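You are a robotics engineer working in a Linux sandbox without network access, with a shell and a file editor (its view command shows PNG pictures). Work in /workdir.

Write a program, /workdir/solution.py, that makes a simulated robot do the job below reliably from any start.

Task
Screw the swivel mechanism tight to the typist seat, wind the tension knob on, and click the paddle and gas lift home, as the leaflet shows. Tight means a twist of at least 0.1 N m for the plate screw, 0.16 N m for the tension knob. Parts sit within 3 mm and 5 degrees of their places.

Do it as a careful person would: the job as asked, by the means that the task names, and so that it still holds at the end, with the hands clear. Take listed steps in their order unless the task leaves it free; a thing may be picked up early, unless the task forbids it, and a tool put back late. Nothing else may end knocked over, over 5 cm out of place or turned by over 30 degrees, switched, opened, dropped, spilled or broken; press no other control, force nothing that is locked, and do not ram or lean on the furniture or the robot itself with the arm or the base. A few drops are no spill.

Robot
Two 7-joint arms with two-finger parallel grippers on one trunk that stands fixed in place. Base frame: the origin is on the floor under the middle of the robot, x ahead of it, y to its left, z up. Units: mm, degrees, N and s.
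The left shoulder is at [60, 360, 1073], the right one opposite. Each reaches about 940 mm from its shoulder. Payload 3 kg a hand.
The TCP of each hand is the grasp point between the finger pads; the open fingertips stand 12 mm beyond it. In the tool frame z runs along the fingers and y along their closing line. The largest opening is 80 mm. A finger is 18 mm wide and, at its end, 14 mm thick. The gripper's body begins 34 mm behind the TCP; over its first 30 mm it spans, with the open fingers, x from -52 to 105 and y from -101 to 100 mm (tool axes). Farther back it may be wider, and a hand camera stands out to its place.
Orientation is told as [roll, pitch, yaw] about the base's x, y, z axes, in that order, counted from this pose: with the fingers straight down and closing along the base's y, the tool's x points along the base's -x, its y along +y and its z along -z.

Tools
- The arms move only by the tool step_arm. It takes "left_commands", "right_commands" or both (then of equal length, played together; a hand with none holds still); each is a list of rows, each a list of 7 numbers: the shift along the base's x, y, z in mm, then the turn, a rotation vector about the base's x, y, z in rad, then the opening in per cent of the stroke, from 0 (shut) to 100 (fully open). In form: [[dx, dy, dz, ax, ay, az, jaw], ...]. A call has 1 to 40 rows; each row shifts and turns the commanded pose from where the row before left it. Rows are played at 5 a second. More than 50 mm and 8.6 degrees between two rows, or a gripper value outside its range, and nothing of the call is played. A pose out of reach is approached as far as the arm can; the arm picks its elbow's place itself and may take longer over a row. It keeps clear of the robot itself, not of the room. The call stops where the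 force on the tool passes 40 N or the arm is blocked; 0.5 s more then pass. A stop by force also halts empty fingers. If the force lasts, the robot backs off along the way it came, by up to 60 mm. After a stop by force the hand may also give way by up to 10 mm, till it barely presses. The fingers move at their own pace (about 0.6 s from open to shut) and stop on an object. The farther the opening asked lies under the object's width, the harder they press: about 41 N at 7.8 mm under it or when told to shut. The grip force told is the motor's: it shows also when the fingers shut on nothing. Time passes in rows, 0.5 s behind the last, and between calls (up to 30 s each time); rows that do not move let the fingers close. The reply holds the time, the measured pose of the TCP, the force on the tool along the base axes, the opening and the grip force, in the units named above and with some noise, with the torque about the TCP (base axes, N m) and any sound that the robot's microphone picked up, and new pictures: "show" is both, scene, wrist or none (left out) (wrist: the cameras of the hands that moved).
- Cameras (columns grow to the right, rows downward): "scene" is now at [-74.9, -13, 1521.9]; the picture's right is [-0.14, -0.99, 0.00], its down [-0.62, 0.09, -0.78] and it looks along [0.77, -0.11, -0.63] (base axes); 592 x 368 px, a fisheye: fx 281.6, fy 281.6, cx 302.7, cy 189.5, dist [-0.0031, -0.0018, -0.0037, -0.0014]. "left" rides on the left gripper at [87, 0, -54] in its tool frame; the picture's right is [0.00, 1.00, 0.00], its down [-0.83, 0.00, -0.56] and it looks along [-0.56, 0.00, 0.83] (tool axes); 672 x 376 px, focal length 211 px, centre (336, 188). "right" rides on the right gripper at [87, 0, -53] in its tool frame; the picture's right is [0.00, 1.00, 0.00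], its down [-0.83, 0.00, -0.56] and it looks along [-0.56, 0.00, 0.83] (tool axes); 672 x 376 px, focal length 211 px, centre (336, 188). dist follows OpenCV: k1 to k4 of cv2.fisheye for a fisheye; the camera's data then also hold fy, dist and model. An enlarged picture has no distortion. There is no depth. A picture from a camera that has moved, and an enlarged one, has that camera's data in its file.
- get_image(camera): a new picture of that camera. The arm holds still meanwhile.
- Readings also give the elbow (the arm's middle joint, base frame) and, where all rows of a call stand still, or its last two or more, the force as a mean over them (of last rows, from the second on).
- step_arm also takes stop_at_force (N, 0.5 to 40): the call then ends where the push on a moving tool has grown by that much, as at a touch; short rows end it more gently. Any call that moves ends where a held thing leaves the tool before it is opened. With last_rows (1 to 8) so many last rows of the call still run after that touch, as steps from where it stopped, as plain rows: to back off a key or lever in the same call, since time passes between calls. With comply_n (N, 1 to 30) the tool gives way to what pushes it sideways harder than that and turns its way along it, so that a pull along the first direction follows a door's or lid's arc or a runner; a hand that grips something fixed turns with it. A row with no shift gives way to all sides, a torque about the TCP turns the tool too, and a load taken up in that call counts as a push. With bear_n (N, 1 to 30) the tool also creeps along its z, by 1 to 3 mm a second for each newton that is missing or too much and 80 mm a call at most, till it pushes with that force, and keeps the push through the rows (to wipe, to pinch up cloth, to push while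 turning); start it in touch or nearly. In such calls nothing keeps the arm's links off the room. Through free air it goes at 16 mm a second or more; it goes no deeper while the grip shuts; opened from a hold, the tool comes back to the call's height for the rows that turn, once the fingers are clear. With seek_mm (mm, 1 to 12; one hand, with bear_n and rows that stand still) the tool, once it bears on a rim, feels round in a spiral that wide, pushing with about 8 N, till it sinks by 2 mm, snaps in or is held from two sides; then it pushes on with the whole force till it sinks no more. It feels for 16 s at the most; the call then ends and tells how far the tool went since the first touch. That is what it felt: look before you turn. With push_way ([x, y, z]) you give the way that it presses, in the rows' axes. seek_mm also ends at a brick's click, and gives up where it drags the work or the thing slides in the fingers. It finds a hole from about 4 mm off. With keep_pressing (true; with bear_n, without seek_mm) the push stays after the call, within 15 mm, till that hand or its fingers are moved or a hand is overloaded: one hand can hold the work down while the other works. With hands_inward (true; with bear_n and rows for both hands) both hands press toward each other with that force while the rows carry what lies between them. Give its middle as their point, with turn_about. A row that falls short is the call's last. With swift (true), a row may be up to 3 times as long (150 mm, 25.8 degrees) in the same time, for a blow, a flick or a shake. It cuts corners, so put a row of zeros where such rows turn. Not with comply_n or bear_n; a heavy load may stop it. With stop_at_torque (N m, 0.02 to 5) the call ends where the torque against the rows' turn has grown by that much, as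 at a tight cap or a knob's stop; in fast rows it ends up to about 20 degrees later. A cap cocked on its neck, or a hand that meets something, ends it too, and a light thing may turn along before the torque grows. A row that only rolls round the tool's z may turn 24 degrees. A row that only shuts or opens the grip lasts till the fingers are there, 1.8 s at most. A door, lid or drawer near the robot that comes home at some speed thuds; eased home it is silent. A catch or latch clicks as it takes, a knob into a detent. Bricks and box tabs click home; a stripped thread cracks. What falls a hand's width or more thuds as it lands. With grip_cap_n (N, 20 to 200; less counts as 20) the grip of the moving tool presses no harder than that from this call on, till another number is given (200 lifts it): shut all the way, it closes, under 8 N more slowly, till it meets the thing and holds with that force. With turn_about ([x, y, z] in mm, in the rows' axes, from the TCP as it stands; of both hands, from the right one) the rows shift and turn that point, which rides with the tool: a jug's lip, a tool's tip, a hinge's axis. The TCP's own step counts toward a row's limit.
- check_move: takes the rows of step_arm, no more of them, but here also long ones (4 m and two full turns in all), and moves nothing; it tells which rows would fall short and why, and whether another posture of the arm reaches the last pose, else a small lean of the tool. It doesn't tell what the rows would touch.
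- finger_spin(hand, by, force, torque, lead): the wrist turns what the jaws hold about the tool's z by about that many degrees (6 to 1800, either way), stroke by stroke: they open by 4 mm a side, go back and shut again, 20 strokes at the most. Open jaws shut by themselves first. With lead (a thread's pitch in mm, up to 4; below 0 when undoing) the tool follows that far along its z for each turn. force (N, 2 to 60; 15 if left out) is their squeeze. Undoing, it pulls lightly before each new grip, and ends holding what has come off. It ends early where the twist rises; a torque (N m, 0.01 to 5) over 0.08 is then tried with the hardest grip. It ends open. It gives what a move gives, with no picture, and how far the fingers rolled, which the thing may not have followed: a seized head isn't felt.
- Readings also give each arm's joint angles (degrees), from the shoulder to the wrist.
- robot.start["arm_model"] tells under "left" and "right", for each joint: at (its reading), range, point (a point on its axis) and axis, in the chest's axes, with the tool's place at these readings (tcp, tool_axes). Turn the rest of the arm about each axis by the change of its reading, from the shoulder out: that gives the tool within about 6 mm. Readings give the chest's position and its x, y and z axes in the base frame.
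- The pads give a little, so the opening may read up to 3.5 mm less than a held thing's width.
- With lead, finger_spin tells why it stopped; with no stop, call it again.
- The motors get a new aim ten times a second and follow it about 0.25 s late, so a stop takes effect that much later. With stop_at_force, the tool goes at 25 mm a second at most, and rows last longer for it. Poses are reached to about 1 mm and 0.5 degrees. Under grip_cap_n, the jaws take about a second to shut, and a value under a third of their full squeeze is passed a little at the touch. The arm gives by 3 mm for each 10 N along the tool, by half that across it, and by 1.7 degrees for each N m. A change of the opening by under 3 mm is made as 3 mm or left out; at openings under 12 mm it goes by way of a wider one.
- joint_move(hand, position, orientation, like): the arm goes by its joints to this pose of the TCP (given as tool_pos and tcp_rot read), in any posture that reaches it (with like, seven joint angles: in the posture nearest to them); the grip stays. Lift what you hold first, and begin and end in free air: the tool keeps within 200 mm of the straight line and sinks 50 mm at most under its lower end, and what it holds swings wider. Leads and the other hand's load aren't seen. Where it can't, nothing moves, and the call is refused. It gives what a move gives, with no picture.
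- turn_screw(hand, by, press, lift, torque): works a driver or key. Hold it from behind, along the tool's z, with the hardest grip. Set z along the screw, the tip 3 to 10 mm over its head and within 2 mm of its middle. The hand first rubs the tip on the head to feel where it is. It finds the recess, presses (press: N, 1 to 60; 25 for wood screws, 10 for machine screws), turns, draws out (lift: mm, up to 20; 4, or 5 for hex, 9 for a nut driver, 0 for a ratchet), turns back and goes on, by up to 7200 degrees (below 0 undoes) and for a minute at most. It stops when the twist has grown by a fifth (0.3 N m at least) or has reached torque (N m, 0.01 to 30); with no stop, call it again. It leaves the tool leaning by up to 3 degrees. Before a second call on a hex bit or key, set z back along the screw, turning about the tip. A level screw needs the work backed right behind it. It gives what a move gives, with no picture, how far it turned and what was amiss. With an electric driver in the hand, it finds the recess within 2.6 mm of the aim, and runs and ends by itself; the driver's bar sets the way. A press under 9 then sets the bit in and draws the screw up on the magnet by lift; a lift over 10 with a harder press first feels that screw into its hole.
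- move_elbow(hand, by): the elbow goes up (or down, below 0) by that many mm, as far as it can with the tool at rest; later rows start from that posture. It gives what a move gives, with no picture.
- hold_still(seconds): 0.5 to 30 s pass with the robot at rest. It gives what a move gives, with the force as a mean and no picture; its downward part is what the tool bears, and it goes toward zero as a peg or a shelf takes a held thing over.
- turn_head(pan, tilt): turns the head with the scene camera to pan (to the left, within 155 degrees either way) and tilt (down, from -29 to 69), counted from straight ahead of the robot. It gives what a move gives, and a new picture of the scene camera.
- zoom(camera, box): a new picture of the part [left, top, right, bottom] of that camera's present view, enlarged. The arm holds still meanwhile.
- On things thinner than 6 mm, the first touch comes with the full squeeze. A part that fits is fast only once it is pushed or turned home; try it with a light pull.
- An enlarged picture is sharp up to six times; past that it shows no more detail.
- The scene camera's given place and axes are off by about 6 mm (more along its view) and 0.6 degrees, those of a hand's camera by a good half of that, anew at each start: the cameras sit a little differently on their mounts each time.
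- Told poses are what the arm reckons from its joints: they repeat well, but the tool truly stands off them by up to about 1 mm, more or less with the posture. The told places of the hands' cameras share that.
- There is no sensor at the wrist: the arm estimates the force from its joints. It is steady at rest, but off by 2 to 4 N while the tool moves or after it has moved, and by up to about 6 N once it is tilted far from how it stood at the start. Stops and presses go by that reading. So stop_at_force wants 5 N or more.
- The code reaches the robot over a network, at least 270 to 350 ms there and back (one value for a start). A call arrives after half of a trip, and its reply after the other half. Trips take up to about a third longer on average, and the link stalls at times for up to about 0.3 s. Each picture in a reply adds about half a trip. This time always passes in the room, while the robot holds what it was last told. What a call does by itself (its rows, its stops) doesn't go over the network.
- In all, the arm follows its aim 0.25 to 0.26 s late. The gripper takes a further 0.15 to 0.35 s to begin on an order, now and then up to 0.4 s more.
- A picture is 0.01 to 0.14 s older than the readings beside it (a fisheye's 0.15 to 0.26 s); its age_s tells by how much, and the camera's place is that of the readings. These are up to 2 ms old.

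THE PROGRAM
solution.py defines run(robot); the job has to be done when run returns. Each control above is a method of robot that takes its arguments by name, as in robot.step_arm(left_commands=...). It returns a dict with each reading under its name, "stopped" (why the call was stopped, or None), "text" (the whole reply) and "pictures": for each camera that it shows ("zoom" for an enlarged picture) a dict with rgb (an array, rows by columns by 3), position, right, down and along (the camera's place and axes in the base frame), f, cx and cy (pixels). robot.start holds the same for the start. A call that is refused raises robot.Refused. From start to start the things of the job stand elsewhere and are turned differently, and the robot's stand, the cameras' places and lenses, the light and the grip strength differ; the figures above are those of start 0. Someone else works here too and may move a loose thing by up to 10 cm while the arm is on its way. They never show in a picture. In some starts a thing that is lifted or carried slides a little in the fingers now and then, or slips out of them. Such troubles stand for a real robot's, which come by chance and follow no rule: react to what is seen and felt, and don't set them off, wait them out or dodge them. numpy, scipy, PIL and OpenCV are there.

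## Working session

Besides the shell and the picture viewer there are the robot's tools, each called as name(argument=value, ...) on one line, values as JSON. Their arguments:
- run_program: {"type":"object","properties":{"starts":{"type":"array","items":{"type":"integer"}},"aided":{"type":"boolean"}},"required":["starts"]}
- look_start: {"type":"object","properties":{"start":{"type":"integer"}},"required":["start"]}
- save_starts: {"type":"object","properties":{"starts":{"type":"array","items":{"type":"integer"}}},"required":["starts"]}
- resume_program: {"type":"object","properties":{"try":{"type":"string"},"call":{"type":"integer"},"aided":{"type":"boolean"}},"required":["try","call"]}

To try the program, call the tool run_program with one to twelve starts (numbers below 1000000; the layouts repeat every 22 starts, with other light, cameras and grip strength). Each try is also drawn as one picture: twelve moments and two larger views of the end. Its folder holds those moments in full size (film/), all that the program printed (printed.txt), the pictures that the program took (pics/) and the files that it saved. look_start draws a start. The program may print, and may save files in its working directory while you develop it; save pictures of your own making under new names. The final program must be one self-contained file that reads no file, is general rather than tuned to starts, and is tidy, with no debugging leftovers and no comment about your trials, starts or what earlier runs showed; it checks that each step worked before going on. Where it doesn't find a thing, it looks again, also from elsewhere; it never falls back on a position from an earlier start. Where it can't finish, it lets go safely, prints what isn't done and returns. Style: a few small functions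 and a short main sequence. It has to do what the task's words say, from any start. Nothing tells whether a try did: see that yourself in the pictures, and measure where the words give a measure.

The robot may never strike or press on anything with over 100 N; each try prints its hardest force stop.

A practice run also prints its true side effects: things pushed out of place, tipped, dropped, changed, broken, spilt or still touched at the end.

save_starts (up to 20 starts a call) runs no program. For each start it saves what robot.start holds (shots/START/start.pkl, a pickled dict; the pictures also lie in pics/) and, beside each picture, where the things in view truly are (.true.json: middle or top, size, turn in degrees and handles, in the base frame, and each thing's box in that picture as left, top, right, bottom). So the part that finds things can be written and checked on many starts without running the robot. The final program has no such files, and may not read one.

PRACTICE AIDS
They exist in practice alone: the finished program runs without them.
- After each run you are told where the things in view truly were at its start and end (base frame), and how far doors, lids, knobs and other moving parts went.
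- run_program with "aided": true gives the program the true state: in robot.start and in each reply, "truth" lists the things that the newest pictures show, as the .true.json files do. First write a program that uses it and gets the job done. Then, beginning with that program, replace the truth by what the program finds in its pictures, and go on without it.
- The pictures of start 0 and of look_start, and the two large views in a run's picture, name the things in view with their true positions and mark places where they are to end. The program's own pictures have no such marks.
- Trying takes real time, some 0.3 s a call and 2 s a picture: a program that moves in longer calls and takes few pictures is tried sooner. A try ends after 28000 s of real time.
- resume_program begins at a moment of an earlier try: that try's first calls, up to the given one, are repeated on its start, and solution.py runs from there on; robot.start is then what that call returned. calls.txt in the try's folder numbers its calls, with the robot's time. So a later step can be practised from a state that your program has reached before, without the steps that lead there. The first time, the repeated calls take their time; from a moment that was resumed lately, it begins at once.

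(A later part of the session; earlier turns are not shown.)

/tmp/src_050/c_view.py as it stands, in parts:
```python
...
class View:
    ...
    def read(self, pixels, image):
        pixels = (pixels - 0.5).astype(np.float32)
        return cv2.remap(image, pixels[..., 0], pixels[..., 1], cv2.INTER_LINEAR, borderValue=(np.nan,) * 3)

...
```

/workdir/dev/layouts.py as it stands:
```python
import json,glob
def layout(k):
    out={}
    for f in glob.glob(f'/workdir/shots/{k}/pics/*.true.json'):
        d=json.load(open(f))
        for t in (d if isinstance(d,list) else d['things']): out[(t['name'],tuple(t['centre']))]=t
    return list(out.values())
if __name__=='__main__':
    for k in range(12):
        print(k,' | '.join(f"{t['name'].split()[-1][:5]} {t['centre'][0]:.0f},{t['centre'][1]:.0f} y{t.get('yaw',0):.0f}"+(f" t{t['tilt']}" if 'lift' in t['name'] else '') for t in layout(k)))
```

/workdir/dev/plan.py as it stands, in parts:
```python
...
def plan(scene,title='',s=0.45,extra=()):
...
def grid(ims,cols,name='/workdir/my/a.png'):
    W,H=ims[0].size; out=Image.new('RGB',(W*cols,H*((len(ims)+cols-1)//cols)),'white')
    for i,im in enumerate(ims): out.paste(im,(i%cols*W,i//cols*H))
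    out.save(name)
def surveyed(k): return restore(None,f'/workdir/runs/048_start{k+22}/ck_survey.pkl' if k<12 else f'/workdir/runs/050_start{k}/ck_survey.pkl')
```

```bash
cd /workdir; cat dev/sim.py dev/hooks.py dev/full.py dev/plan.py
```

```text
# fast planner test: no perception, no travel
exec(open('/workdir/dev/plan.py').read())
import copy
def cross(scene,arm,goal): arm.aim=goal; r=arm.robot.r; r[arm.side+'_tool_pos']=at(goal); r[arm.side+'_tcp_rot']=Rotation.from_matrix((goal@turn('y',-180))[:3,:3]).as_euler('xyz',degrees=True); arm.readings.update(r)
def get_ready(scene,arm): pass
def can_visit(scene,arm,*p): return True
def find(scene,arm,t): pass
def find_seat(scene,arm): pass
def take(scene,arm,thing,grip):
    arm.opening=grip.opening; cross(scene,arm,thing.pose@grip.pose); arm.opening=np.mean(grip.widths)
    arm.load,arm.held=thing,inverse(grip.pose); LOG.append(f'{arm.side[0]}:{thing.part.name.split()[-1]}({grip.cost:.0f})')
def put(scene,arm,goal): arm.load.pose=goal; arm.load=None; return arm.aim
def close_on(arm,thing,grip): arm.load,arm.held=thing,inverse(grip.pose); LOG.append('rod')
def draw_seat(scene,hands,pull): LOG.append(f'seat{pull[:2].round().astype(int)}'); scene.move_seat(shift(*pull)@scene.seat)
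def bare(scene):
    for a in scene.arms: a.load=None
def random_scene(seed):
    rng=np.random.default_rng(seed); s=surveyed(1); U=rng.uniform
    s.station=shift(805,rng.choice([-363,-313,-263,-213,-163]),740); s.driver.pose=s.station@DRIVER.rests[0]; o=at(s.station)
    for t in (s.mechanism,s.knob,s.paddle,s.lift,*s.screws): t.pose=None
    fixed=apply(s.station,np.vstack([FIXTURES[n] for n in('rack','strip')]))
    while True:
        s.seat=level(*o+[U(-100,-28),U(226,306),55],-90+np.clip(rng.normal(0,4),-9,9))
        if gap([solid(s.seat,SEAT*[1,1,2]+[0,0,50],60)],fixed).min()>0: break
    def place(t,xs,ys,rest,least,pts=None):
        for _ in range(5000):
            p=level(*o+[U(*xs),U(*ys),0],U(0,360))@rest
            P=apply(p,cloud(t.part)) if pts is None else pts(p)
            if s.inside(at(p))[0]<0 and gap(s.walls(t,at(p)),P).min()>least: t.pose=p; return
        raise Exception('no place')
    place(s.mechanism,(-190,-85),(555,640),shift(-24),19); place(s.knob,(-10,140),(465,715),shift(),22); place(s.paddle,(-36,130),(520,665),shift(0,-29),26)
    place(s.lift,(-265,-66),(-161,0),LIFT.rests[1] if rng.random()<.1 else LIFT.rests[0]@shift(z=18.5),1,lambda p:apply(p,LIFT_SKIN)+[0,0,6])
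    for t in s.screws:
        while t.pose is None or gap([solid(s.lift.pose,LIFT.pieces[1])],t.points()).min()<5:
            lift,s.lift.pose=s.lift.pose,None; place(t,(-280,-60),(-163,340),shift(5.7)@SCREW.rests[0],rng.choice([2,12,12,15,18])); s.lift.pose=lift
    return s
def mech(scene):
    m=scene.mechanism
    if pick(scene,scene.left,m,[(scene.seat,0)]) is None: raise Trouble('mechanism')
    put(scene,scene.left,scene.seat); m.fitted=True
def screws(scene):
    for k in np.argsort(apply(scene.seat, HOLES)[:, 1]):
        foot = apply(scene.mechanism.pose, HOLES[k]); screw = min((each for each in scene.screws if not each.fitted), key=lambda each: length(at(each.pose) - foot))
        arm,goal=fetch_screw(scene,screw,k); put(scene,arm,shift(*foot+9*UP)); screw.fitted=True
def driver(scene):
    take_driver(scene); scene.right.load=None
def knob(scene):
    stud = scene.mechanism.pose @ shift(*STUD); arm,goal=fetch(scene,scene.knob,turns_at(stud),upright_grips); put(scene,arm,shift(z=-KNOB_TRAVEL)@goal)
def paddle(scene):
    tab = scene.mechanism.pose @ shift(*TAB); arm,goal=fetch(scene,scene.paddle,[(tab @ turn('z', -90), 0)], side_grips); put(scene,arm,shift(z=-17)@goal)
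def lift(scene):
    put(scene,*fetch(scene, scene.lift, turns_at(shift(*apply(scene.mechanism.pose, SOCKET) - LIFT_TIP - 30 * UP))))
def find_driver(scene): pass
def simulate(name,scene,steps=None,tries=3):
    out=[]; t0=time.time(); first=plan(scene,name,.42)
    for step in steps or (lay_screws,bring_seat_near,mech,screws,driver,knob,paddle,lift):
        for scene.tries in range(tries):
            LOG.clear()
            try: step(scene); err=None
            except Trouble as e: err=e; bare(scene)
            if step not in(mech,screws,driver) or err: out.append(' '.join(LOG)+(f' !{err}' if err else ''))
            if not err: break
        if err: break
    print(name,'FAIL '+step.__name__ if err else 'ok',round(time.time()-t0),'|'.join(out).replace('screw','s')[:420],flush=True)
    if err: grid([first,plan(scene,name+' end',.42)],2,f'/tmp/fail_{name}.png')
    return scene
def get(name): return surveyed(int(name)) if name.isdigit() else random_scene(int(name[1:]))
if sys.argv[0].endswith('sim.py'):
    for name in sys.argv[1:]: simulate(name,get(name))


# ======== dev hooks
import pickle, os, sys, time, traceback
from PIL import Image
np.set_printoptions(precision=1, suppress=True, linewidth=220)
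TRUE={}; SHOTS=[0]; VERBOSE=[1]
def say(*a):
    if VERBOSE[0]: print(*a,flush=True)
LIMIT=[3000]
class Enough(BaseException): pass
class Proxy:
    def __init__(s,robot,n=0): s.robot,s.n,s.start,s.Refused,s.truth=robot,n,robot.start,robot.Refused,[]
    def __getattr__(s,name):
        f=getattr(s.robot,name)
        def g(**k):
            s.n+=1; r=f(**k); s.last=r
            if r.get('clock',0)>LIMIT[0]: raise Enough
            if name in('zoom','get_image','turn_head'): s.truth=r.get('truth',[])
            extra=' | '.join(l for l in r['text'].split('\n') if l.startswith(('heard','stopped','fingers','strokes','sank','seek','went')))
            if (r.get('stopped') and 'as much as was asked' not in r['stopped']) or 'heard' in extra or name in('finger_spin','joint_move') or 'seek_mm' in k: say(f'   #{s.n} {name} >',brief(r))
            return r
        return g
def brief(r):
    return ' | '.join(l for l in r['text'].split('\n') if not l.startswith(('left_','right_','chest','head','clock','left joints','right joints','stops so','truth')))[:330]
_shoot=Arm.shoot
def shoot(self,point,half):
    v=_shoot(self,point,half); v.truth=self.robot.truth; v.n=self.robot.n
    os.makedirs('v',exist_ok=True)
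    pickle.dump(dict(rgb=v.rgb.astype(np.uint8),f=v.f,centre=v.centre,told=v.told,pose=v.pose,point=point,half=half,tcp=self.pose,held=self.held,width=self.width,side=self.side,bench=self.bench,truth=v.truth,by=[f.name for f in traceback.extract_stack()[-5:-1]]),open(f'v/{v.n:04d}.pkl','wb'))
    return v
Arm.shoot=shoot
def draw(view,name,pieces=None,pose=None,marks=()):
    im=view.rgb.astype(np.uint8).copy()
    if pieces is not None:
        for u in view.project(apply(pose,outline(view,pieces,pose,5)[0])): cv2.circle(im,(int(u[0]),int(u[1])),0,(255,0,255),-1)
    for m in marks:
        u=view.project(m); cv2.drawMarker(im,(int(u[0]),int(u[1])),(0,255,0),cv2.MARKER_CROSS,9)
    Image.fromarray(im).save(f'd{view.n:04d}_{name}.png')
def true(scene,name,near=None,cam=None):
    if cam: scene.robot.get_image(camera=cam)
    T=[t for t in scene.robot.truth if name in t['name']]
    if near is not None: T=sorted(T,key=lambda t:length(np.array(t['centre'])-near))[:1]
    return [(t['centre'],t.get('yaw'),t.get('tilt')) for t in T]
def pp(pose): return 'None' if pose is None else f'{at(pose)} y{yaw_of(pose):.1f}'
def show(a,tag=''):
    r=a.readings; h=a.side
    say(tag,'#',a.robot.n,r['clock'],r[h+'_tool_pos'],r[h+'_tcp_rot'],'F',r[h+'_contact_force'],'w',a.width,'q',[int(q) for q in r[h+'_joint angles']])
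PARTS={p.name:p for p in (MECHANISM,SCREW,KNOB,PADDLE,LIFT,DRIVER)}
def allthings(scene): return [scene.mechanism,scene.knob,scene.paddle,scene.lift,scene.driver,*scene.screws]
def checkpoint(scene,name):
    T=allthings(scene)
    S=dict(n=scene.robot.n,scene={k:v for k,v in vars(scene).items() if isinstance(v,(np.ndarray,int,float,set))},things=[{k:v for k,v in vars(t).items() if k!='part'} for t in T],
           arms=[dict({k:v for k,v in vars(a).items() if k not in('robot','readings','load','sounds')},load=T.index(a.load) if a.load else None) for a in scene.arms],readings={k:v for k,v in scene.left.readings.items() if k not in('pictures','truth')})
    pickle.dump(S,open(f'ck_{name}.pkl','wb')); say('CHECKPOINT',name,'call',S['n'],'clock',scene.left.readings['clock'])
def restore(robot,path):
    S=pickle.load(open(path,'rb')); p=Proxy(robot,S['n']); p.start=S['readings']; scene=Scene(p); vars(scene).update(S['scene']); T=allthings(scene)
    for t,d in zip(T,S['things']): vars(t).update(d)
    for a,d in zip(scene.arms,S['arms']): vars(a).update(d); a.load=None if d['load'] is None else T[d['load']]
    return scene
def wrapf(name,after):
    f=globals()[name]
    def g(*a,**k):
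        r=f(*a,**k); after(r,*a,**k); return r
    globals()[name]=g
wrapf('overview',lambda r,s:say('overview',pp(s.seat),at(s.station)))
wrapf('calibrate',lambda r,s,a:say('calibrate',a.side,at(a.mount),Rotation.from_matrix(a.mount[:3,:3]).as_rotvec(degrees=True).round(2).tolist(),pp(s.seat),true(s,'seat')))
wrapf('find_driver',lambda r,s:say('driver',at(s.station),true(s,'electric')))
wrapf('matches',lambda r,s,a,v,t,near,reach:VERBOSE[0]>1 and say('  matches',v.n,t.part.name,near[:2].round(),[(round(float(c),2),*at(p)[:2].round().tolist()) for c,p in r[:3]]))
wrapf('carry',lambda r,s,a,t,g:say(' carried',r,a.side,t.part.name,'#',s.robot.n))
wrapf('inspect',lambda r,s,a,t,p,*k:say(' inspect',s.robot.n,t.part.name,r,pp(t.pose) if r else p,true(s,t.part.name,p)))
wrapf('sink_lift',lambda r,s,m:say(' sunk',at(s.lift.pose),true(s,'lift',cam='right')))
wrapf('drag_lift',lambda r,s,a,t:say(" dragged",at(s.lift.pose),bearing(s.lift.pose[:3,2]),true(s,'lift',cam='right')))
wrapf('take',lambda r,s,a,t,g:(say(' take',a.side,t.part.name,pp(t.pose),'lean',a.split(a.pose)[0][:2].round(),'cost',round(g.cost,1),'w',a.width,'#',s.robot.n)))
wrapf('move_both',lambda r,s,*a,**k:r and say('  both',r,at(s.left.pose),s.left.force,at(s.right.pose),s.right.force))
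wrapf('find_seat',lambda r,s,a:say('seat',a.side,pp(s.seat),true(s,'seat')))
wrapf('misfit',lambda r,s,a:say('  misfit',round(r,2),(at(s.mechanism.pose)-at(s.seat))[:2],round(yaw_of(s.mechanism.pose)-yaw_of(s.seat),2),true(s,'mechanism')))
wrapf('drive',lambda r,s,t,*a:say('  driven #',s.robot.n,t.fast,round(t.pose[2,3]-s.right.bench-58,1)))

def wrapm(name,after):
    f=getattr(Arm,name)
    def g(self,*a,**k):
        r=f(self,*a,**k); after(r,self,*a,**k); return r
    setattr(Arm,name,g)
def caller(): return traceback.extract_stack()[-4].name
wrapm('feel',lambda r,a,goal,**k:(VERBOSE[0]>1 or caller() not in ('close_on','put')) and say('   feel',caller(),'#',a.robot.n,r,at(a.pose)-at(goal),a.force))
wrapm('bear',lambda r,a,f,**k:caller() not in ('ease','drive') and say('   bear',caller(),f,at(a.pose),a.force))
wrapf('head_in',lambda r,v,p,kn,st:say('   head',v.n,None if r is None else (at(inverse(p)@r),np.degrees((inverse(p)@r)[:2,2]))))
wrapf('shape_in',lambda r,v,part,p,reach:(part is BIT or (r is None and part.sure!=0.55) or reach==8) and say('   shape',part.name,v.n,None if r is None else r-at(p),[round(float(m[0]),2) for m in match_shape(v,part,[p],reach)[:2]]))
wrapf('touch_top',lambda r,s,t:say('  top',t.part.name,r[0].side,round(r[1],1),true(s,t.part.name,cam=r[0].side)))
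wrapf('peer',lambda r,s,a,k:say('  peer',k,a.side,'#',s.robot.n,r[0],None if r[1] is None else (r[1]-apply(s.mechanism.pose,HOLES[k]))[:2],None if r[2] is None else (r[2]-r[1])[:2]))
_mate=mate
def mate(arm,hand,*a):
    try: _mate(arm,hand,*a)
    finally: say('  mate',arm.load.part.name,'#',arm.robot.n,at(arm.pose)-at(hand))
wrapf('recover',lambda r,s:say(' RECOVERED #',s.robot.n))
def logged(step):
    def g(scene):
        try: step(scene)
        except Exception as e:
            say('TROUBLE #',scene.robot.n,' < '.join(f.name for f in traceback.extract_tb(e.__traceback__)[::-1] if f.name!='g'))
            if not isinstance(e,Trouble): traceback.print_exc()
            raise
        checkpoint(scene,step.__name__)
    g.__name__=step.__name__; return g
STEPS=[(w,logged(f)) for w,f in STEPS]
_run,_Scene=run,Scene
def guarded(robot):
    try: _run(robot)
    except Enough: say('DEV TIME LIMIT')
def run(robot): guarded(Proxy(robot))
def here(robot,*paths):
    for p in paths:
        S=pickle.load(open('/workdir/runs/'+p,'rb'))
        if abs(S['readings']['clock']-robot.start['clock'])<0.2: return p
def resume(robot,path,first=None):
    """go on after the checkpoint's step"""
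    global Scene,STEPS
    scene=restore(robot,'/workdir/runs/'+path); names=[f.__name__ for _,f in STEPS]
    STEPS=STEPS[names.index(first) if first else names.index(path.split('ck_')[1][:-4])+1:]
    Scene=lambda r:scene
    guarded(robot)

exec(open('/workdir/dev/fake.py').read())
from PIL import Image, ImageDraw
def plan(scene,title='',s=0.45,extra=()):
    W,H=int(1250*s),int(620*s); im=Image.new('RGB',(W,H),'white'); d=ImageDraw.Draw(im)
    def px(p): p=np.atleast_2d(p); return [(float((660-q[1])*s),float((1080-q[0])*s)) for q in p]
    def poly(P,fill,outline=None): P=np.asarray(P); d.polygon(px(P[hull(P[:,:2])]),fill=fill,outline=outline)
    poly(apply(scene.station,BENCH),(235,225,200))
    for n,f in FIXTURES.items():
        if n!='bench': poly(apply(scene.station,f),(220,170,100))
    poly(apply(scene.seat,np.vstack([ring(60,0,x,y) for x in(-115,115) for y in(-102,102)])),(150,150,150))
    for h in apply(scene.seat,HOLES): u=px(h)[0]; d.ellipse([u[0]-2,u[1]-2,u[0]+2,u[1]+2],fill='yellow')
    for t in scene.things():
        for p in t.part.pieces: poly(apply(t.pose,p),{'screw':'blue','driver':'red','gas lift':(0,90,0)}.get(t.part.name,'black'),'blue' if t.part is SCREW else None)
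    for P in extra: poly(P,None,'magenta')
    d.text((3,3),title,fill='red'); return im
def grid(ims,cols,name='/workdir/my/a.png'):
    W,H=ims[0].size; out=Image.new('RGB',(W*cols,H*((len(ims)+cols-1)//cols)),'white')
    for i,im in enumerate(ims): out.paste(im,(i%cols*W,i//cols*H))
    out.save(name)
def surveyed(k): return restore(None,f'/workdir/runs/048_start{k+22}/ck_survey.pkl' if k<12 else f'/workdir/runs/050_start{k}/ck_survey.pkl')
```

```bash
cd /workdir; nproc; (OMP_NUM_THREADS=1 python3 dev/sim.py 0 1 2 3 4 5 > /tmp/s1.txt &  OMP_NUM_THREADS=1 python3 dev/sim.py 7 8 9 10 11 15 16 17 > /tmp/s2.txt; wait); cat /tmp/s1.txt /tmp/s2.txt
```

```text
2
0 FAIL lift 40 r:s(0) r:s(30) r:s(0) r:s(14)|seat[-101    0]|l:knob(8) l:knob(0)|l:paddle(2) l:paddle(10)|drag gas lift False !no hand finds a way to bring the gas lift to its place|drag gas lift False !no hand finds a way to bring the gas lift to its place|drag gas lift False !no hand finds a way to bring the gas lift to its place
1 ok 15 r:s(26) r:s(7) r:s(21) r:s(22)|seat[-53   0]|l:knob(12) l:knob(0)|l:paddle(7)|r:lift(0)
2 ok 27 r:s(0) r:s(1) seat[ 0 30] r:s(8) l:mechanism(-15) seat[ 0 30] r:s(32)|seat[-51   0]|l:knob(8) l:knob(0)|l:paddle(21) l:paddle(2)|r:lift(0)
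3 ok 10 r:s(0) r:s(0) r:s(4) r:s(14)|seat[-113    0]|l:knob(8) l:knob(0)|l:paddle(7)|r:lift(0)
4 ok 18 r:s(1) r:s(22) r:s(9) seat[ 0 30] r:s(36)|seat[-63   0] seat[  0 -32]|l:knob(0)|l:paddle(14) l:paddle(10)|r:lift(0)
5 ok 13 r:s(3) r:s(21) r:s(8) r:s(9)|seat[-76   0]|l:knob(0)|l:paddle(10) l:paddle(7)|r:lift(0)
7 FAIL lift 43 r:s(1) r:s(0) r:s(1) r:s(5)|seat[-83   0]|l:knob(0)|l:paddle(10) r:paddle(17)|drag gas lift True drag gas lift False !no hand finds a way to bring the gas lift to its place|drag gas lift False !no hand finds a way to bring the gas lift to its place|drag gas lift False !no hand finds a way to bring the gas lift to its place
8 ok 14 r:s(5) r:s(12) r:s(41) r:s(0) r:s(6)|seat[-84   0]|l:knob(8) l:knob(0)|l:paddle(7)|r:lift(0)
9 ok 12 r:s(12) r:s(3) r:s(7) r:s(0)|seat[-97   0] seat[  0 -47]|l:knob(12) l:knob(0)|l:paddle(21) l:paddle(10)|r:lift(0)
10 ok 12 r:s(0) r:s(24) r:s(4) r:s(10)|seat[  0 -60] seat[-57   0]|l:knob(22) l:knob(0)|l:paddle(21) l:paddle(14)|r:lift(0)
11 ok 12 r:s(1) r:s(38) r:s(0) r:s(22)|seat[-104    0]|l:knob(8) l:knob(0)|l:paddle(21) l:paddle(10)|r:lift(5)
15 ok 7 r:s(0) r:s(1) r:s(23) r:s(2)|seat[-63   0]|l:knob(0)|l:paddle(25) l:paddle(10)|r:lift(0)
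16 ok 11 r:s(2) r:s(37) r:s(0) r:s(33)|seat[-107    0] seat[  0 -22]|l:knob(12) l:knob(0)|l:paddle(7)|r:lift(5)
17 ok 12 r:s(4) r:s(18) r:s(23) r:s(21)|seat[-104    0]|l:knob(8) l:knob(0)|l:paddle(10) l:paddle(2)|r:lift(0)
```

```bash
cd /workdir; cat > /tmp/p.py <<'E'
exec(open('/workdir/dev/plan.py').read())
ims=[Image.open('/tmp/fail_0.png'),Image.open('/tmp/fail_7.png')]
grid(ims,1)
E
python3 /tmp/p.py; cat dev/fake.py
```

```text
# kinematic stand-in for planning tests: perception is replaced by the stored poses
exec(open('/workdir/dev/off.py').read())
import time
class Fake:
    Refused=type('Refused',(Exception,),{})
    def __init__(s,readings): s.start=dict(readings); s.r=dict(readings); s.n=0; s.rows=0; s.worst=-999; s.truth=[]
    def joint_move(s,**k): s.r[k["hand"]+"_joint angles"]=[0]*7; return dict(s.r,stopped=None,text="")
    def check_move(s,**k): return dict(text='every row is in reach')
    def step_arm(s,**k):
        s.n+=1
        for side in('left','right'):
            rows=k.get(side+'_commands') or []
            assert len(rows)<=40
            for r in rows:
                assert length(r[:3])<=50.01 and length(r[3:6])<=np.radians(8.6),r
                s.r[side+'_tool_pos']=np.add(s.r[side+'_tool_pos'],r[:3])
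                s.r[side+'_tcp_rot']=(Rotation.from_rotvec(r[3:6])*Rotation.from_euler('xyz',s.r[side+'_tcp_rot'],degrees=True)).as_euler('xyz',degrees=True)
                s.r[side+'_gripper_width']=r[6]*.8; s.rows+=1
        return dict(s.r,stopped=None,text='')
def take(scene,arm,thing,grip):
    arm.opening=grip.opening
    travel(scene, arm, backed(thing.pose @ grip.pose))
    arm.feel(thing.pose@grip.pose,step=4); arm.grip(np.mean(grip.widths))
    arm.load,arm.held=thing,inverse(grip.pose); LOG.append(f'{arm.side[0]}:{thing.part.name.split()[-1]}({grip.cost:.0f})')
def find(scene,arm,thing): look(scene,arm,scene.floor(arm,at(thing.pose)),15+1.25*extent(thing.part))
def find_seat(scene,arm): look(scene,arm,at(scene.seat),110)
Arm.shoot=lambda s,p,h:None
LOG=[]
h=open('/workdir/dev/hooks.py').read()
exec(h[h.index('def allthings'):h.index('def wrapf')].replace("p=Proxy(robot,S['n']); p.start=S['readings']","p=Fake(S['readings'])"))
def why(scene,arm,pose,opening,*but):
    names=[n for n in FIXTURES]+['seat']+[t.part.name for t in scene.things() for _ in t.solids()]
    out=[(round(room([s],arm,pose,opening),1),n) for s,n in zip(scene.solids(),names)]
    return sorted(out)[:3],round(arm.overreach(pose)),round(arm.split(pose)[1])
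from layouts import layout
def make(k,rng):
    S=pickle.load(open(f'/workdir/shots/{k}/start.pkl','rb')); scene=Scene(Fake(S)); T={}
    for t in layout(k): T.setdefault(t['name'],[]).append(t)
    g=lambda n:T[n][0]; c=lambda n:g(n)['centre'][:2]
    scene.seat=level(*c('typist seat'),795,g('typist seat')['yaw'])
    scene.station=shift(*c('electric cross screwdriver'),740); scene.driver.pose=scene.station@DRIVER.rests[0]
    scene.mechanism.pose=level(*c('swivel mechanism'),740,g('swivel mechanism')['yaw'])@shift(-24)
    scene.knob.pose=shift(*c('tension knob'),740)
    scene.paddle.pose=level(*c('lever paddle'),740,g('lever paddle')['yaw']-90)@shift(0,-29)
    l=g('short gas lift'); scene.lift.pose=level(*l['centre'][:2],740,l['yaw']+(0 if k==0 else 81 if k==5 else rng.uniform(0,360)))@LIFT.rests[0 if l['tilt']>45 else 1]@shift(z=19*(l['tilt']>45))
    scene.screws=[Thing(SCREW,level(*t['centre'][:2],740,rng.uniform(0,360))@shift(5.7)@SCREW.rests[0]) for t in T['plate screw']]
    for a in scene.arms: a.move(a.home)
    return scene
def why2(scene,arm,pose,opening,but=()):
    names=[n for n in FIXTURES]+['seat']+[t.part.name for t in scene.things() if t not in but for _ in t.solids()]
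    P=np.vstack([HAND,fingers(opening)]); out=[]
    for s,n in zip(scene.solids(*but),names):
        g=gap([s],apply(pose,P)); out.append((round(float(g.min()),1),n,P[g.argmin()].round().astype(int).tolist()))
    return [o for o in sorted(out) if o[0]<5]

_draw=draw_seat
def draw_seat(scene,hands,way): LOG.append(f'seat{way[:2].round()}'); _draw(scene,hands,way)
_drag=drag
def drag(scene,arm,thing):
    f=Arm.feel; Arm.feel=lambda s,goal,**k:(f(s,goal,**k),True)[1]
    try: r=_drag(scene,arm,thing)
    finally: Arm.feel=f
    LOG.append(f'drag {thing.part.name} {r}'); return r
```

View /workdir/my/a.png

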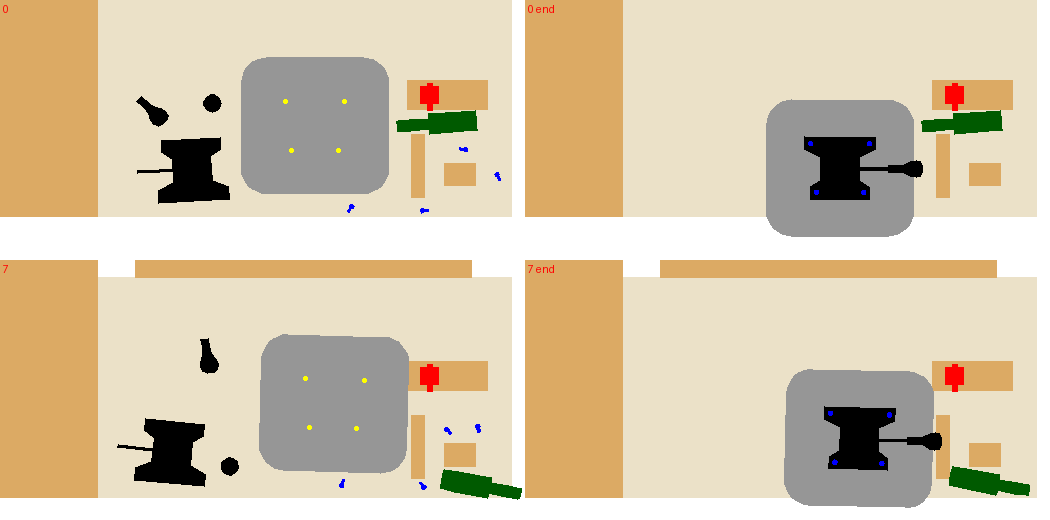

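```bash
cd /workdir; ls runs | tr '\n' ' ' | tail -c 900; echo; for s in 22 29; do echo == $s; grep -n "lift\|Not done\|assembled" runs/048_start$s/printed.txt | cut -c1-190 | tail -14; done; diff /tmp/src_050/g_handle.py src/g_handle.py | head -150
```

```text
art0 017_start0 018_start0 019_start0 020_start5 021_start5 022_start10 022_start5 023_start5 024_start5 025_start5 026_start5 027_start5 028_start5 029_start5 030_start5 031_start5 032_start5 033_start5 034_start5 035_start5 036_start5 037_start5 038_start5 039_start5 040_start5 041_start5 042_start0 042_start1 042_start2 042_start3 043_start3 044_start0 044_start1 044_start10 044_start11 044_start2 044_start4 044_start5 044_start6 044_start7 044_start8 044_start9 045_start1 046_start11 047_start0 048_start22 048_start23 048_start24 048_start25 048_start26 048_start27 048_start28 048_start29 048_start30 048_start31 048_start32 048_start33 049_start25 049_start27 049_start29 049_start32 049_start33 050_start12 050_start13 050_start14 050_start15 050_start16 050_start17 050_start18 050_start19 050_start20 050_start21 051_start18 051_start21 052_start14 052_start16 053_start14 053_start16 
== 22
11: inspect 55 gas lift True [ 787.7 -401.4  764.9] y94.4 [([786.0, -383.0, 765.0], 2.0, 91)]
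255:Not done: click the paddle home; click the gas lift home
== 29
185:TROUBLE # 606 touch_top < press_home < fit_lift
186:fit_lift: the gas lift was not felt in its place
190: inspect 612 gas lift True [ 678.2 -155.3  854.9] y-31.6 [([699.0, -165.0, 872.0], -62.0, 131)]
191: inspect 617 gas lift True [ 710.5 -176.3  856.8] y121.6 [([699.0, -165.0, 872.0], -62.0, 131)]
192:TROUBLE # 617 take < pick < fetch < sink_lift < fit_lift
193:fit_lift: the gas lift is no longer where it was
197: inspect 623 gas lift True [ 708.6 -174.3  863.2] y134.7 [([699.0, -165.0, 872.0], -62.0, 131)]
198: inspect 628 gas lift True [ 707.2 -173.2  867.1] y134.5 [([699.0, -165.0, 872.0], -62.0, 131)]
199: take right gas lift [ 707.2 -173.2  867.1] y134.5 lean [21. 20.] cost 7.7 w 48.4 # 634
201:  mate gas lift # 640 [  0.7   0.2 -15.1]
202:   bear sink_lift 10 [ 675.9 -136.8  943. ] [-0.6  4.2  3.1]
205:  top gas lift right 5.5 [([676.0, -137.0, 924.0], 147.0, 0)]
209:CHECKPOINT fit_lift call 653 clock 1683.8
210:The seat is assembled.
6a7
> SHARES = (0, 1, 0.5, 0.25, 0.75)
21,22c22,23
<                  abs(along - 6) / 2 + abs(lean) / 5 + abs(roll) / 4 + rise / 2)
<             for along, flip, lean, roll, rise in product(places, (0, 180), (0, 15, -15, 30, -30), range(-16, 17, 8), (0, 5))]
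---
>                  abs(along - 8) / 2 + abs(lean) / 5 + abs(roll) / 4 + rise / 2)
>             for along, flip, lean, roll, rise in product(places, (0, 180), (0, 15, -15, 30, -30), range(-16, 17, 8), (0, 4, 8))]
54c55
<     return grips_across(thing, (6, -4, 16, 26), 50)
---
>     return grips_across(thing, (8, -2, 18), 50)
193a195,220
> def takeable(scene, arm, thing, *but):
>     """Whether some grip on a resting thing is free, if some of the things around it were away."""
>     solids = scene.solids(*but)
>     return any(free(solids, arm, thing.pose @ grip.pose, grip.opening)
>                for grip in grips_from_above(thing, scene.floor(arm, at(thing.pose))[2]))
> 
> 
> def pulls_into_open(scene, arm, thing):
>     """The straight pulls that a thing has room for, the best first; the gas lift only slides lengthwise."""
>     points, walls, pulls, edge = thing.points(), scene.walls(thing), ring(35, 0, count=16), 20
>     if thing.part is LIFT:
>         points = apply(thing.pose, LIFT_SKIN) + 7 * UP
>         pulls, edge = np.outer(np.r_[-160:0:20, 20:161:20], thing.pose[:3, 2] * [1, 1, 0]), 35
>     least = min(gap(walls, points).min(), 2) - 1
> 
>     def cost(pull):
>         if thing.part is not LIFT:
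>             return max(length(at(thing.pose) + pull - arm.shoulder) - 800, 0) - min(gap(walls, points + pull).min(), 25)
>         solids, grips = scene.solids(thing), grips_across(thing, (8,), 50)[::2]
>         ways = sum(free(solids, arm, shift(*pull) @ thing.pose @ grip.pose, grip.opening) for grip in grips)
>         return length(pull) / 20 - 3 * min(ways, 5)
>     return sorted((pull for pull in pulls if max(scene.inside(at(thing.pose) + pull)) > edge
>                    and all(gap(walls, points + share * pull).min() > least for share in SHARES)),
>                   key=lambda pull: cost(pull) + scene.whim())
> 
> 
197,203c224,227
<     top, walls = points[points[:, 2] > points[:, 2].max() - 1.5].mean(0), scene.walls(thing)
<     pulls = [pull for pull in ring(35, 0, count=16) if max(scene.inside(top + pull)) > 20
<              and all(gap(walls, points + share * pull).min() > -1 for share in (0.2, 0.5, 1))]
<     pulls.sort(key=lambda pull: scene.whim() - min(gap(walls, points + pull).min(), 25)
<                + max(length(top + pull - arm.shoulder) - 800, 0))
<     offsets = np.r_[[[0, 0, 0]], ring(13 if thing.part is KNOB else 5, 0, count=8)]
<     for pull, lean, offset, yaw in product(pulls[:4], LEANS, offsets, range(0, 360, 30)):
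---
>     top = points[points[:, 2] > points[:, 2].max() - 1.5].mean(0)
>     offsets = np.outer((0, -20, 20, -33, 33), thing.pose[:3, 2]) if thing.part is LIFT else \
>         np.r_[[[0, 0, 0]], ring(13 if thing.part is KNOB else 5, 0, count=8)]
>     for pull, lean, offset, yaw in product(pulls_into_open(scene, arm, thing)[:4], LEANS, offsets, range(0, 360, 15)):
206c230
<         if all(free(solids, arm, shift(*share * pull) @ hand, 0) for share in (0, 0.5, 1)):
---
>         if all(free(solids, arm, shift(*share * pull) @ hand, 0) for share in SHARES):
209,211c233,235
<             arm.move(arm.drawn_in(shift(z=6) @ hand), step=8)
<             if arm.feel(shift(z=-4) @ hand):
<                 arm.press(8, arm.path(arm.aim, shift(*pull) @ arm.aim, 3))
---
>             arm.move(arm.drawn_in(shift(z=8) @ hand), step=8)
>             if arm.feel(shift(z=-6) @ hand):
>                 arm.press(8, arm.path(arm.aim, shift(*pull) @ arm.aim, 4))
254,255c278,279
<         if not carry(scene, near, thing, list(islice(handy, 0, 240, 3))):
<             (drag_lift if thing.part is LIFT else drag)(scene, near, thing)
---
>         if not carry(scene, near, thing, list(islice(handy, 0, 240, 3))) and not drag(scene, near, thing):
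>             break
299,306c323,327
< def set_aside(scene, thing, keep_off):
<     """Move a thing that is in the way to the nearest free place."""
<     arm = scene.nearer(at(thing.pose))
<     find(scene, arm, thing)
<     if not carry(scene, arm, thing, list(islice(resting_places(scene, arm, thing, keep_off), 80))):
<         if thing is not scene.lift:
<             raise Trouble(f'no free place for the {thing.part.name}')
<         sink_lift(scene, apply(scene.station, LIFT_STAND))
---
> def set_aside(scene, thing, *keep_off):
>     """Move a thing that is in the way to the nearest free place on the bench."""
>     keep_off += (solid(scene.seat, SEAT * [1, 1, -1] - [0, 0, 9]),)
>     places = list(islice(resting_places(scene, scene.nearer(at(thing.pose)), thing, keep_off), 0, 600, 5))
>     put(scene, *fetch(scene, thing, places))
```

```bash
cd /workdir; for s in 047_start0 048_start29 049_start29; do echo == $s; grep -n "lift\|Not done\|assembled\|dragged" runs/$s/printed.txt | cut -c1-190 | head -14; done; grep -n "TROUBLE" -A1 runs/048_start22/printed.txt | cut -c1-150 | tail -8
cat > /tmp/p.py <<'E'
exec(open('/workdir/dev/plan.py').read())
ims=[plan(surveyed(k),str(k),.3) for k in range(22)]
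grid(ims,4)
E
python3 /tmp/p.py
```

```text
== 047_start0
4: inspect 243 gas lift True [ 788.5 -398.9  765.5] y-85.4 [([786.0, -383.0, 765.0], 2.0, 91)]
5: carried False right gas lift # 243
6: dragged [ 731.7 -398.2  773.6] -95.49999999999999 [([735.0, -382.0, 768.0], -14.0, 93)]
7: inspect 256 gas lift True [ 737.9 -399.1  765.5] y-99.2 [([735.0, -382.0, 768.0], -14.0, 93)]
8: take right gas lift [ 734.4 -399.9  765.5] y-94.7 lean [ -1. -16.] cost 12.5 w 48.8 # 263
12:  mate gas lift # 270 [ 0.3 -5.4 -0.4]
19:    fit_lift(scene)
21:  File "solution.py", line 1607, in fit_lift
22:    sink_lift(scene, apply(scene.mechanism.pose, SOCKET))
26:  File "solution.py", line 1136, in sink_lift
34:<run_path>.Trouble: the gas lift did not go into its place
== 048_start29
11: inspect 61 gas lift True [ 544.7 -465.3  762.1] y-100.7 [([541.0, -485.0, 765.0], 79.0, 91)]
178: inspect 579 gas lift True [ 544.9 -464.9  761.1] y-101.1 [([541.0, -485.0, 765.0], 79.0, 91)]
179: take right gas lift [ 544.  -469.6  764.8] y-100.9 lean [ 4. -1.] cost 12.0 w 49.5 # 587
181:  mate gas lift # 598 [  0.3   1.5 -14. ]
182:   bear sink_lift 10 [ 675.  -134.1  919.1] [-4.   5.   1.9]
185:TROUBLE # 606 touch_top < press_home < fit_lift
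186:fit_lift: the gas lift was not felt in its place
190: inspect 612 gas lift True [ 678.2 -155.3  854.9] y-31.6 [([699.0, -165.0, 872.0], -62.0, 131)]
191: inspect 617 gas lift True [ 710.5 -176.3  856.8] y121.6 [([699.0, -165.0, 872.0], -62.0, 131)]
192:TROUBLE # 617 take < pick < fetch < sink_lift < fit_lift
193:fit_lift: the gas lift is no longer where it was
197: inspect 623 gas lift True [ 708.6 -174.3  863.2] y134.7 [([699.0, -165.0, 872.0], -62.0, 131)]
198: inspect 628 gas lift True [ 707.2 -173.2  867.1] y134.5 [([699.0, -165.0, 872.0], -62.0, 131)]
199: take right gas lift [ 707.2 -173.2  867.1] y134.5 lean [21. 20.] cost 7.7 w 48.4 # 634
== 049_start29
4: inspect 24 gas lift True [ 683.6 -332.1  765.2] y2.5 [([541.0, -485.0, 765.0], 79.0, 91)]
9: inspect 40 gas lift True [ 687.3 -332.3  765.2] y2.7 [([541.0, -485.0, 765.0], 79.0, 91)]
11: inspect 42 gas lift True [ 687.8 -332.   765.2] y2.6 [([541.0, -485.0, 765.0], 79.0, 91)]
13: inspect 44 gas lift True [ 687.8 -332.1  765.2] y2.6 [([541.0, -485.0, 765.0], 79.0, 91)]
15: inspect 46 gas lift True [ 687.5 -332.2  765.2] y2.6 [([541.0, -485.0, 765.0], 79.0, 91)]
231:TROUBLE # 758 sight < bring_over < fit_paddle
232-fit_paddle: the place for the paddle was not seen
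--
241:TROUBLE # 786 sight < bring_over < fit_paddle
242-fit_paddle: the place for the paddle was not seen
--
252:TROUBLE # 819 sight < bring_over < fit_paddle
253-fit_paddle: the place for the paddle was not seen
```

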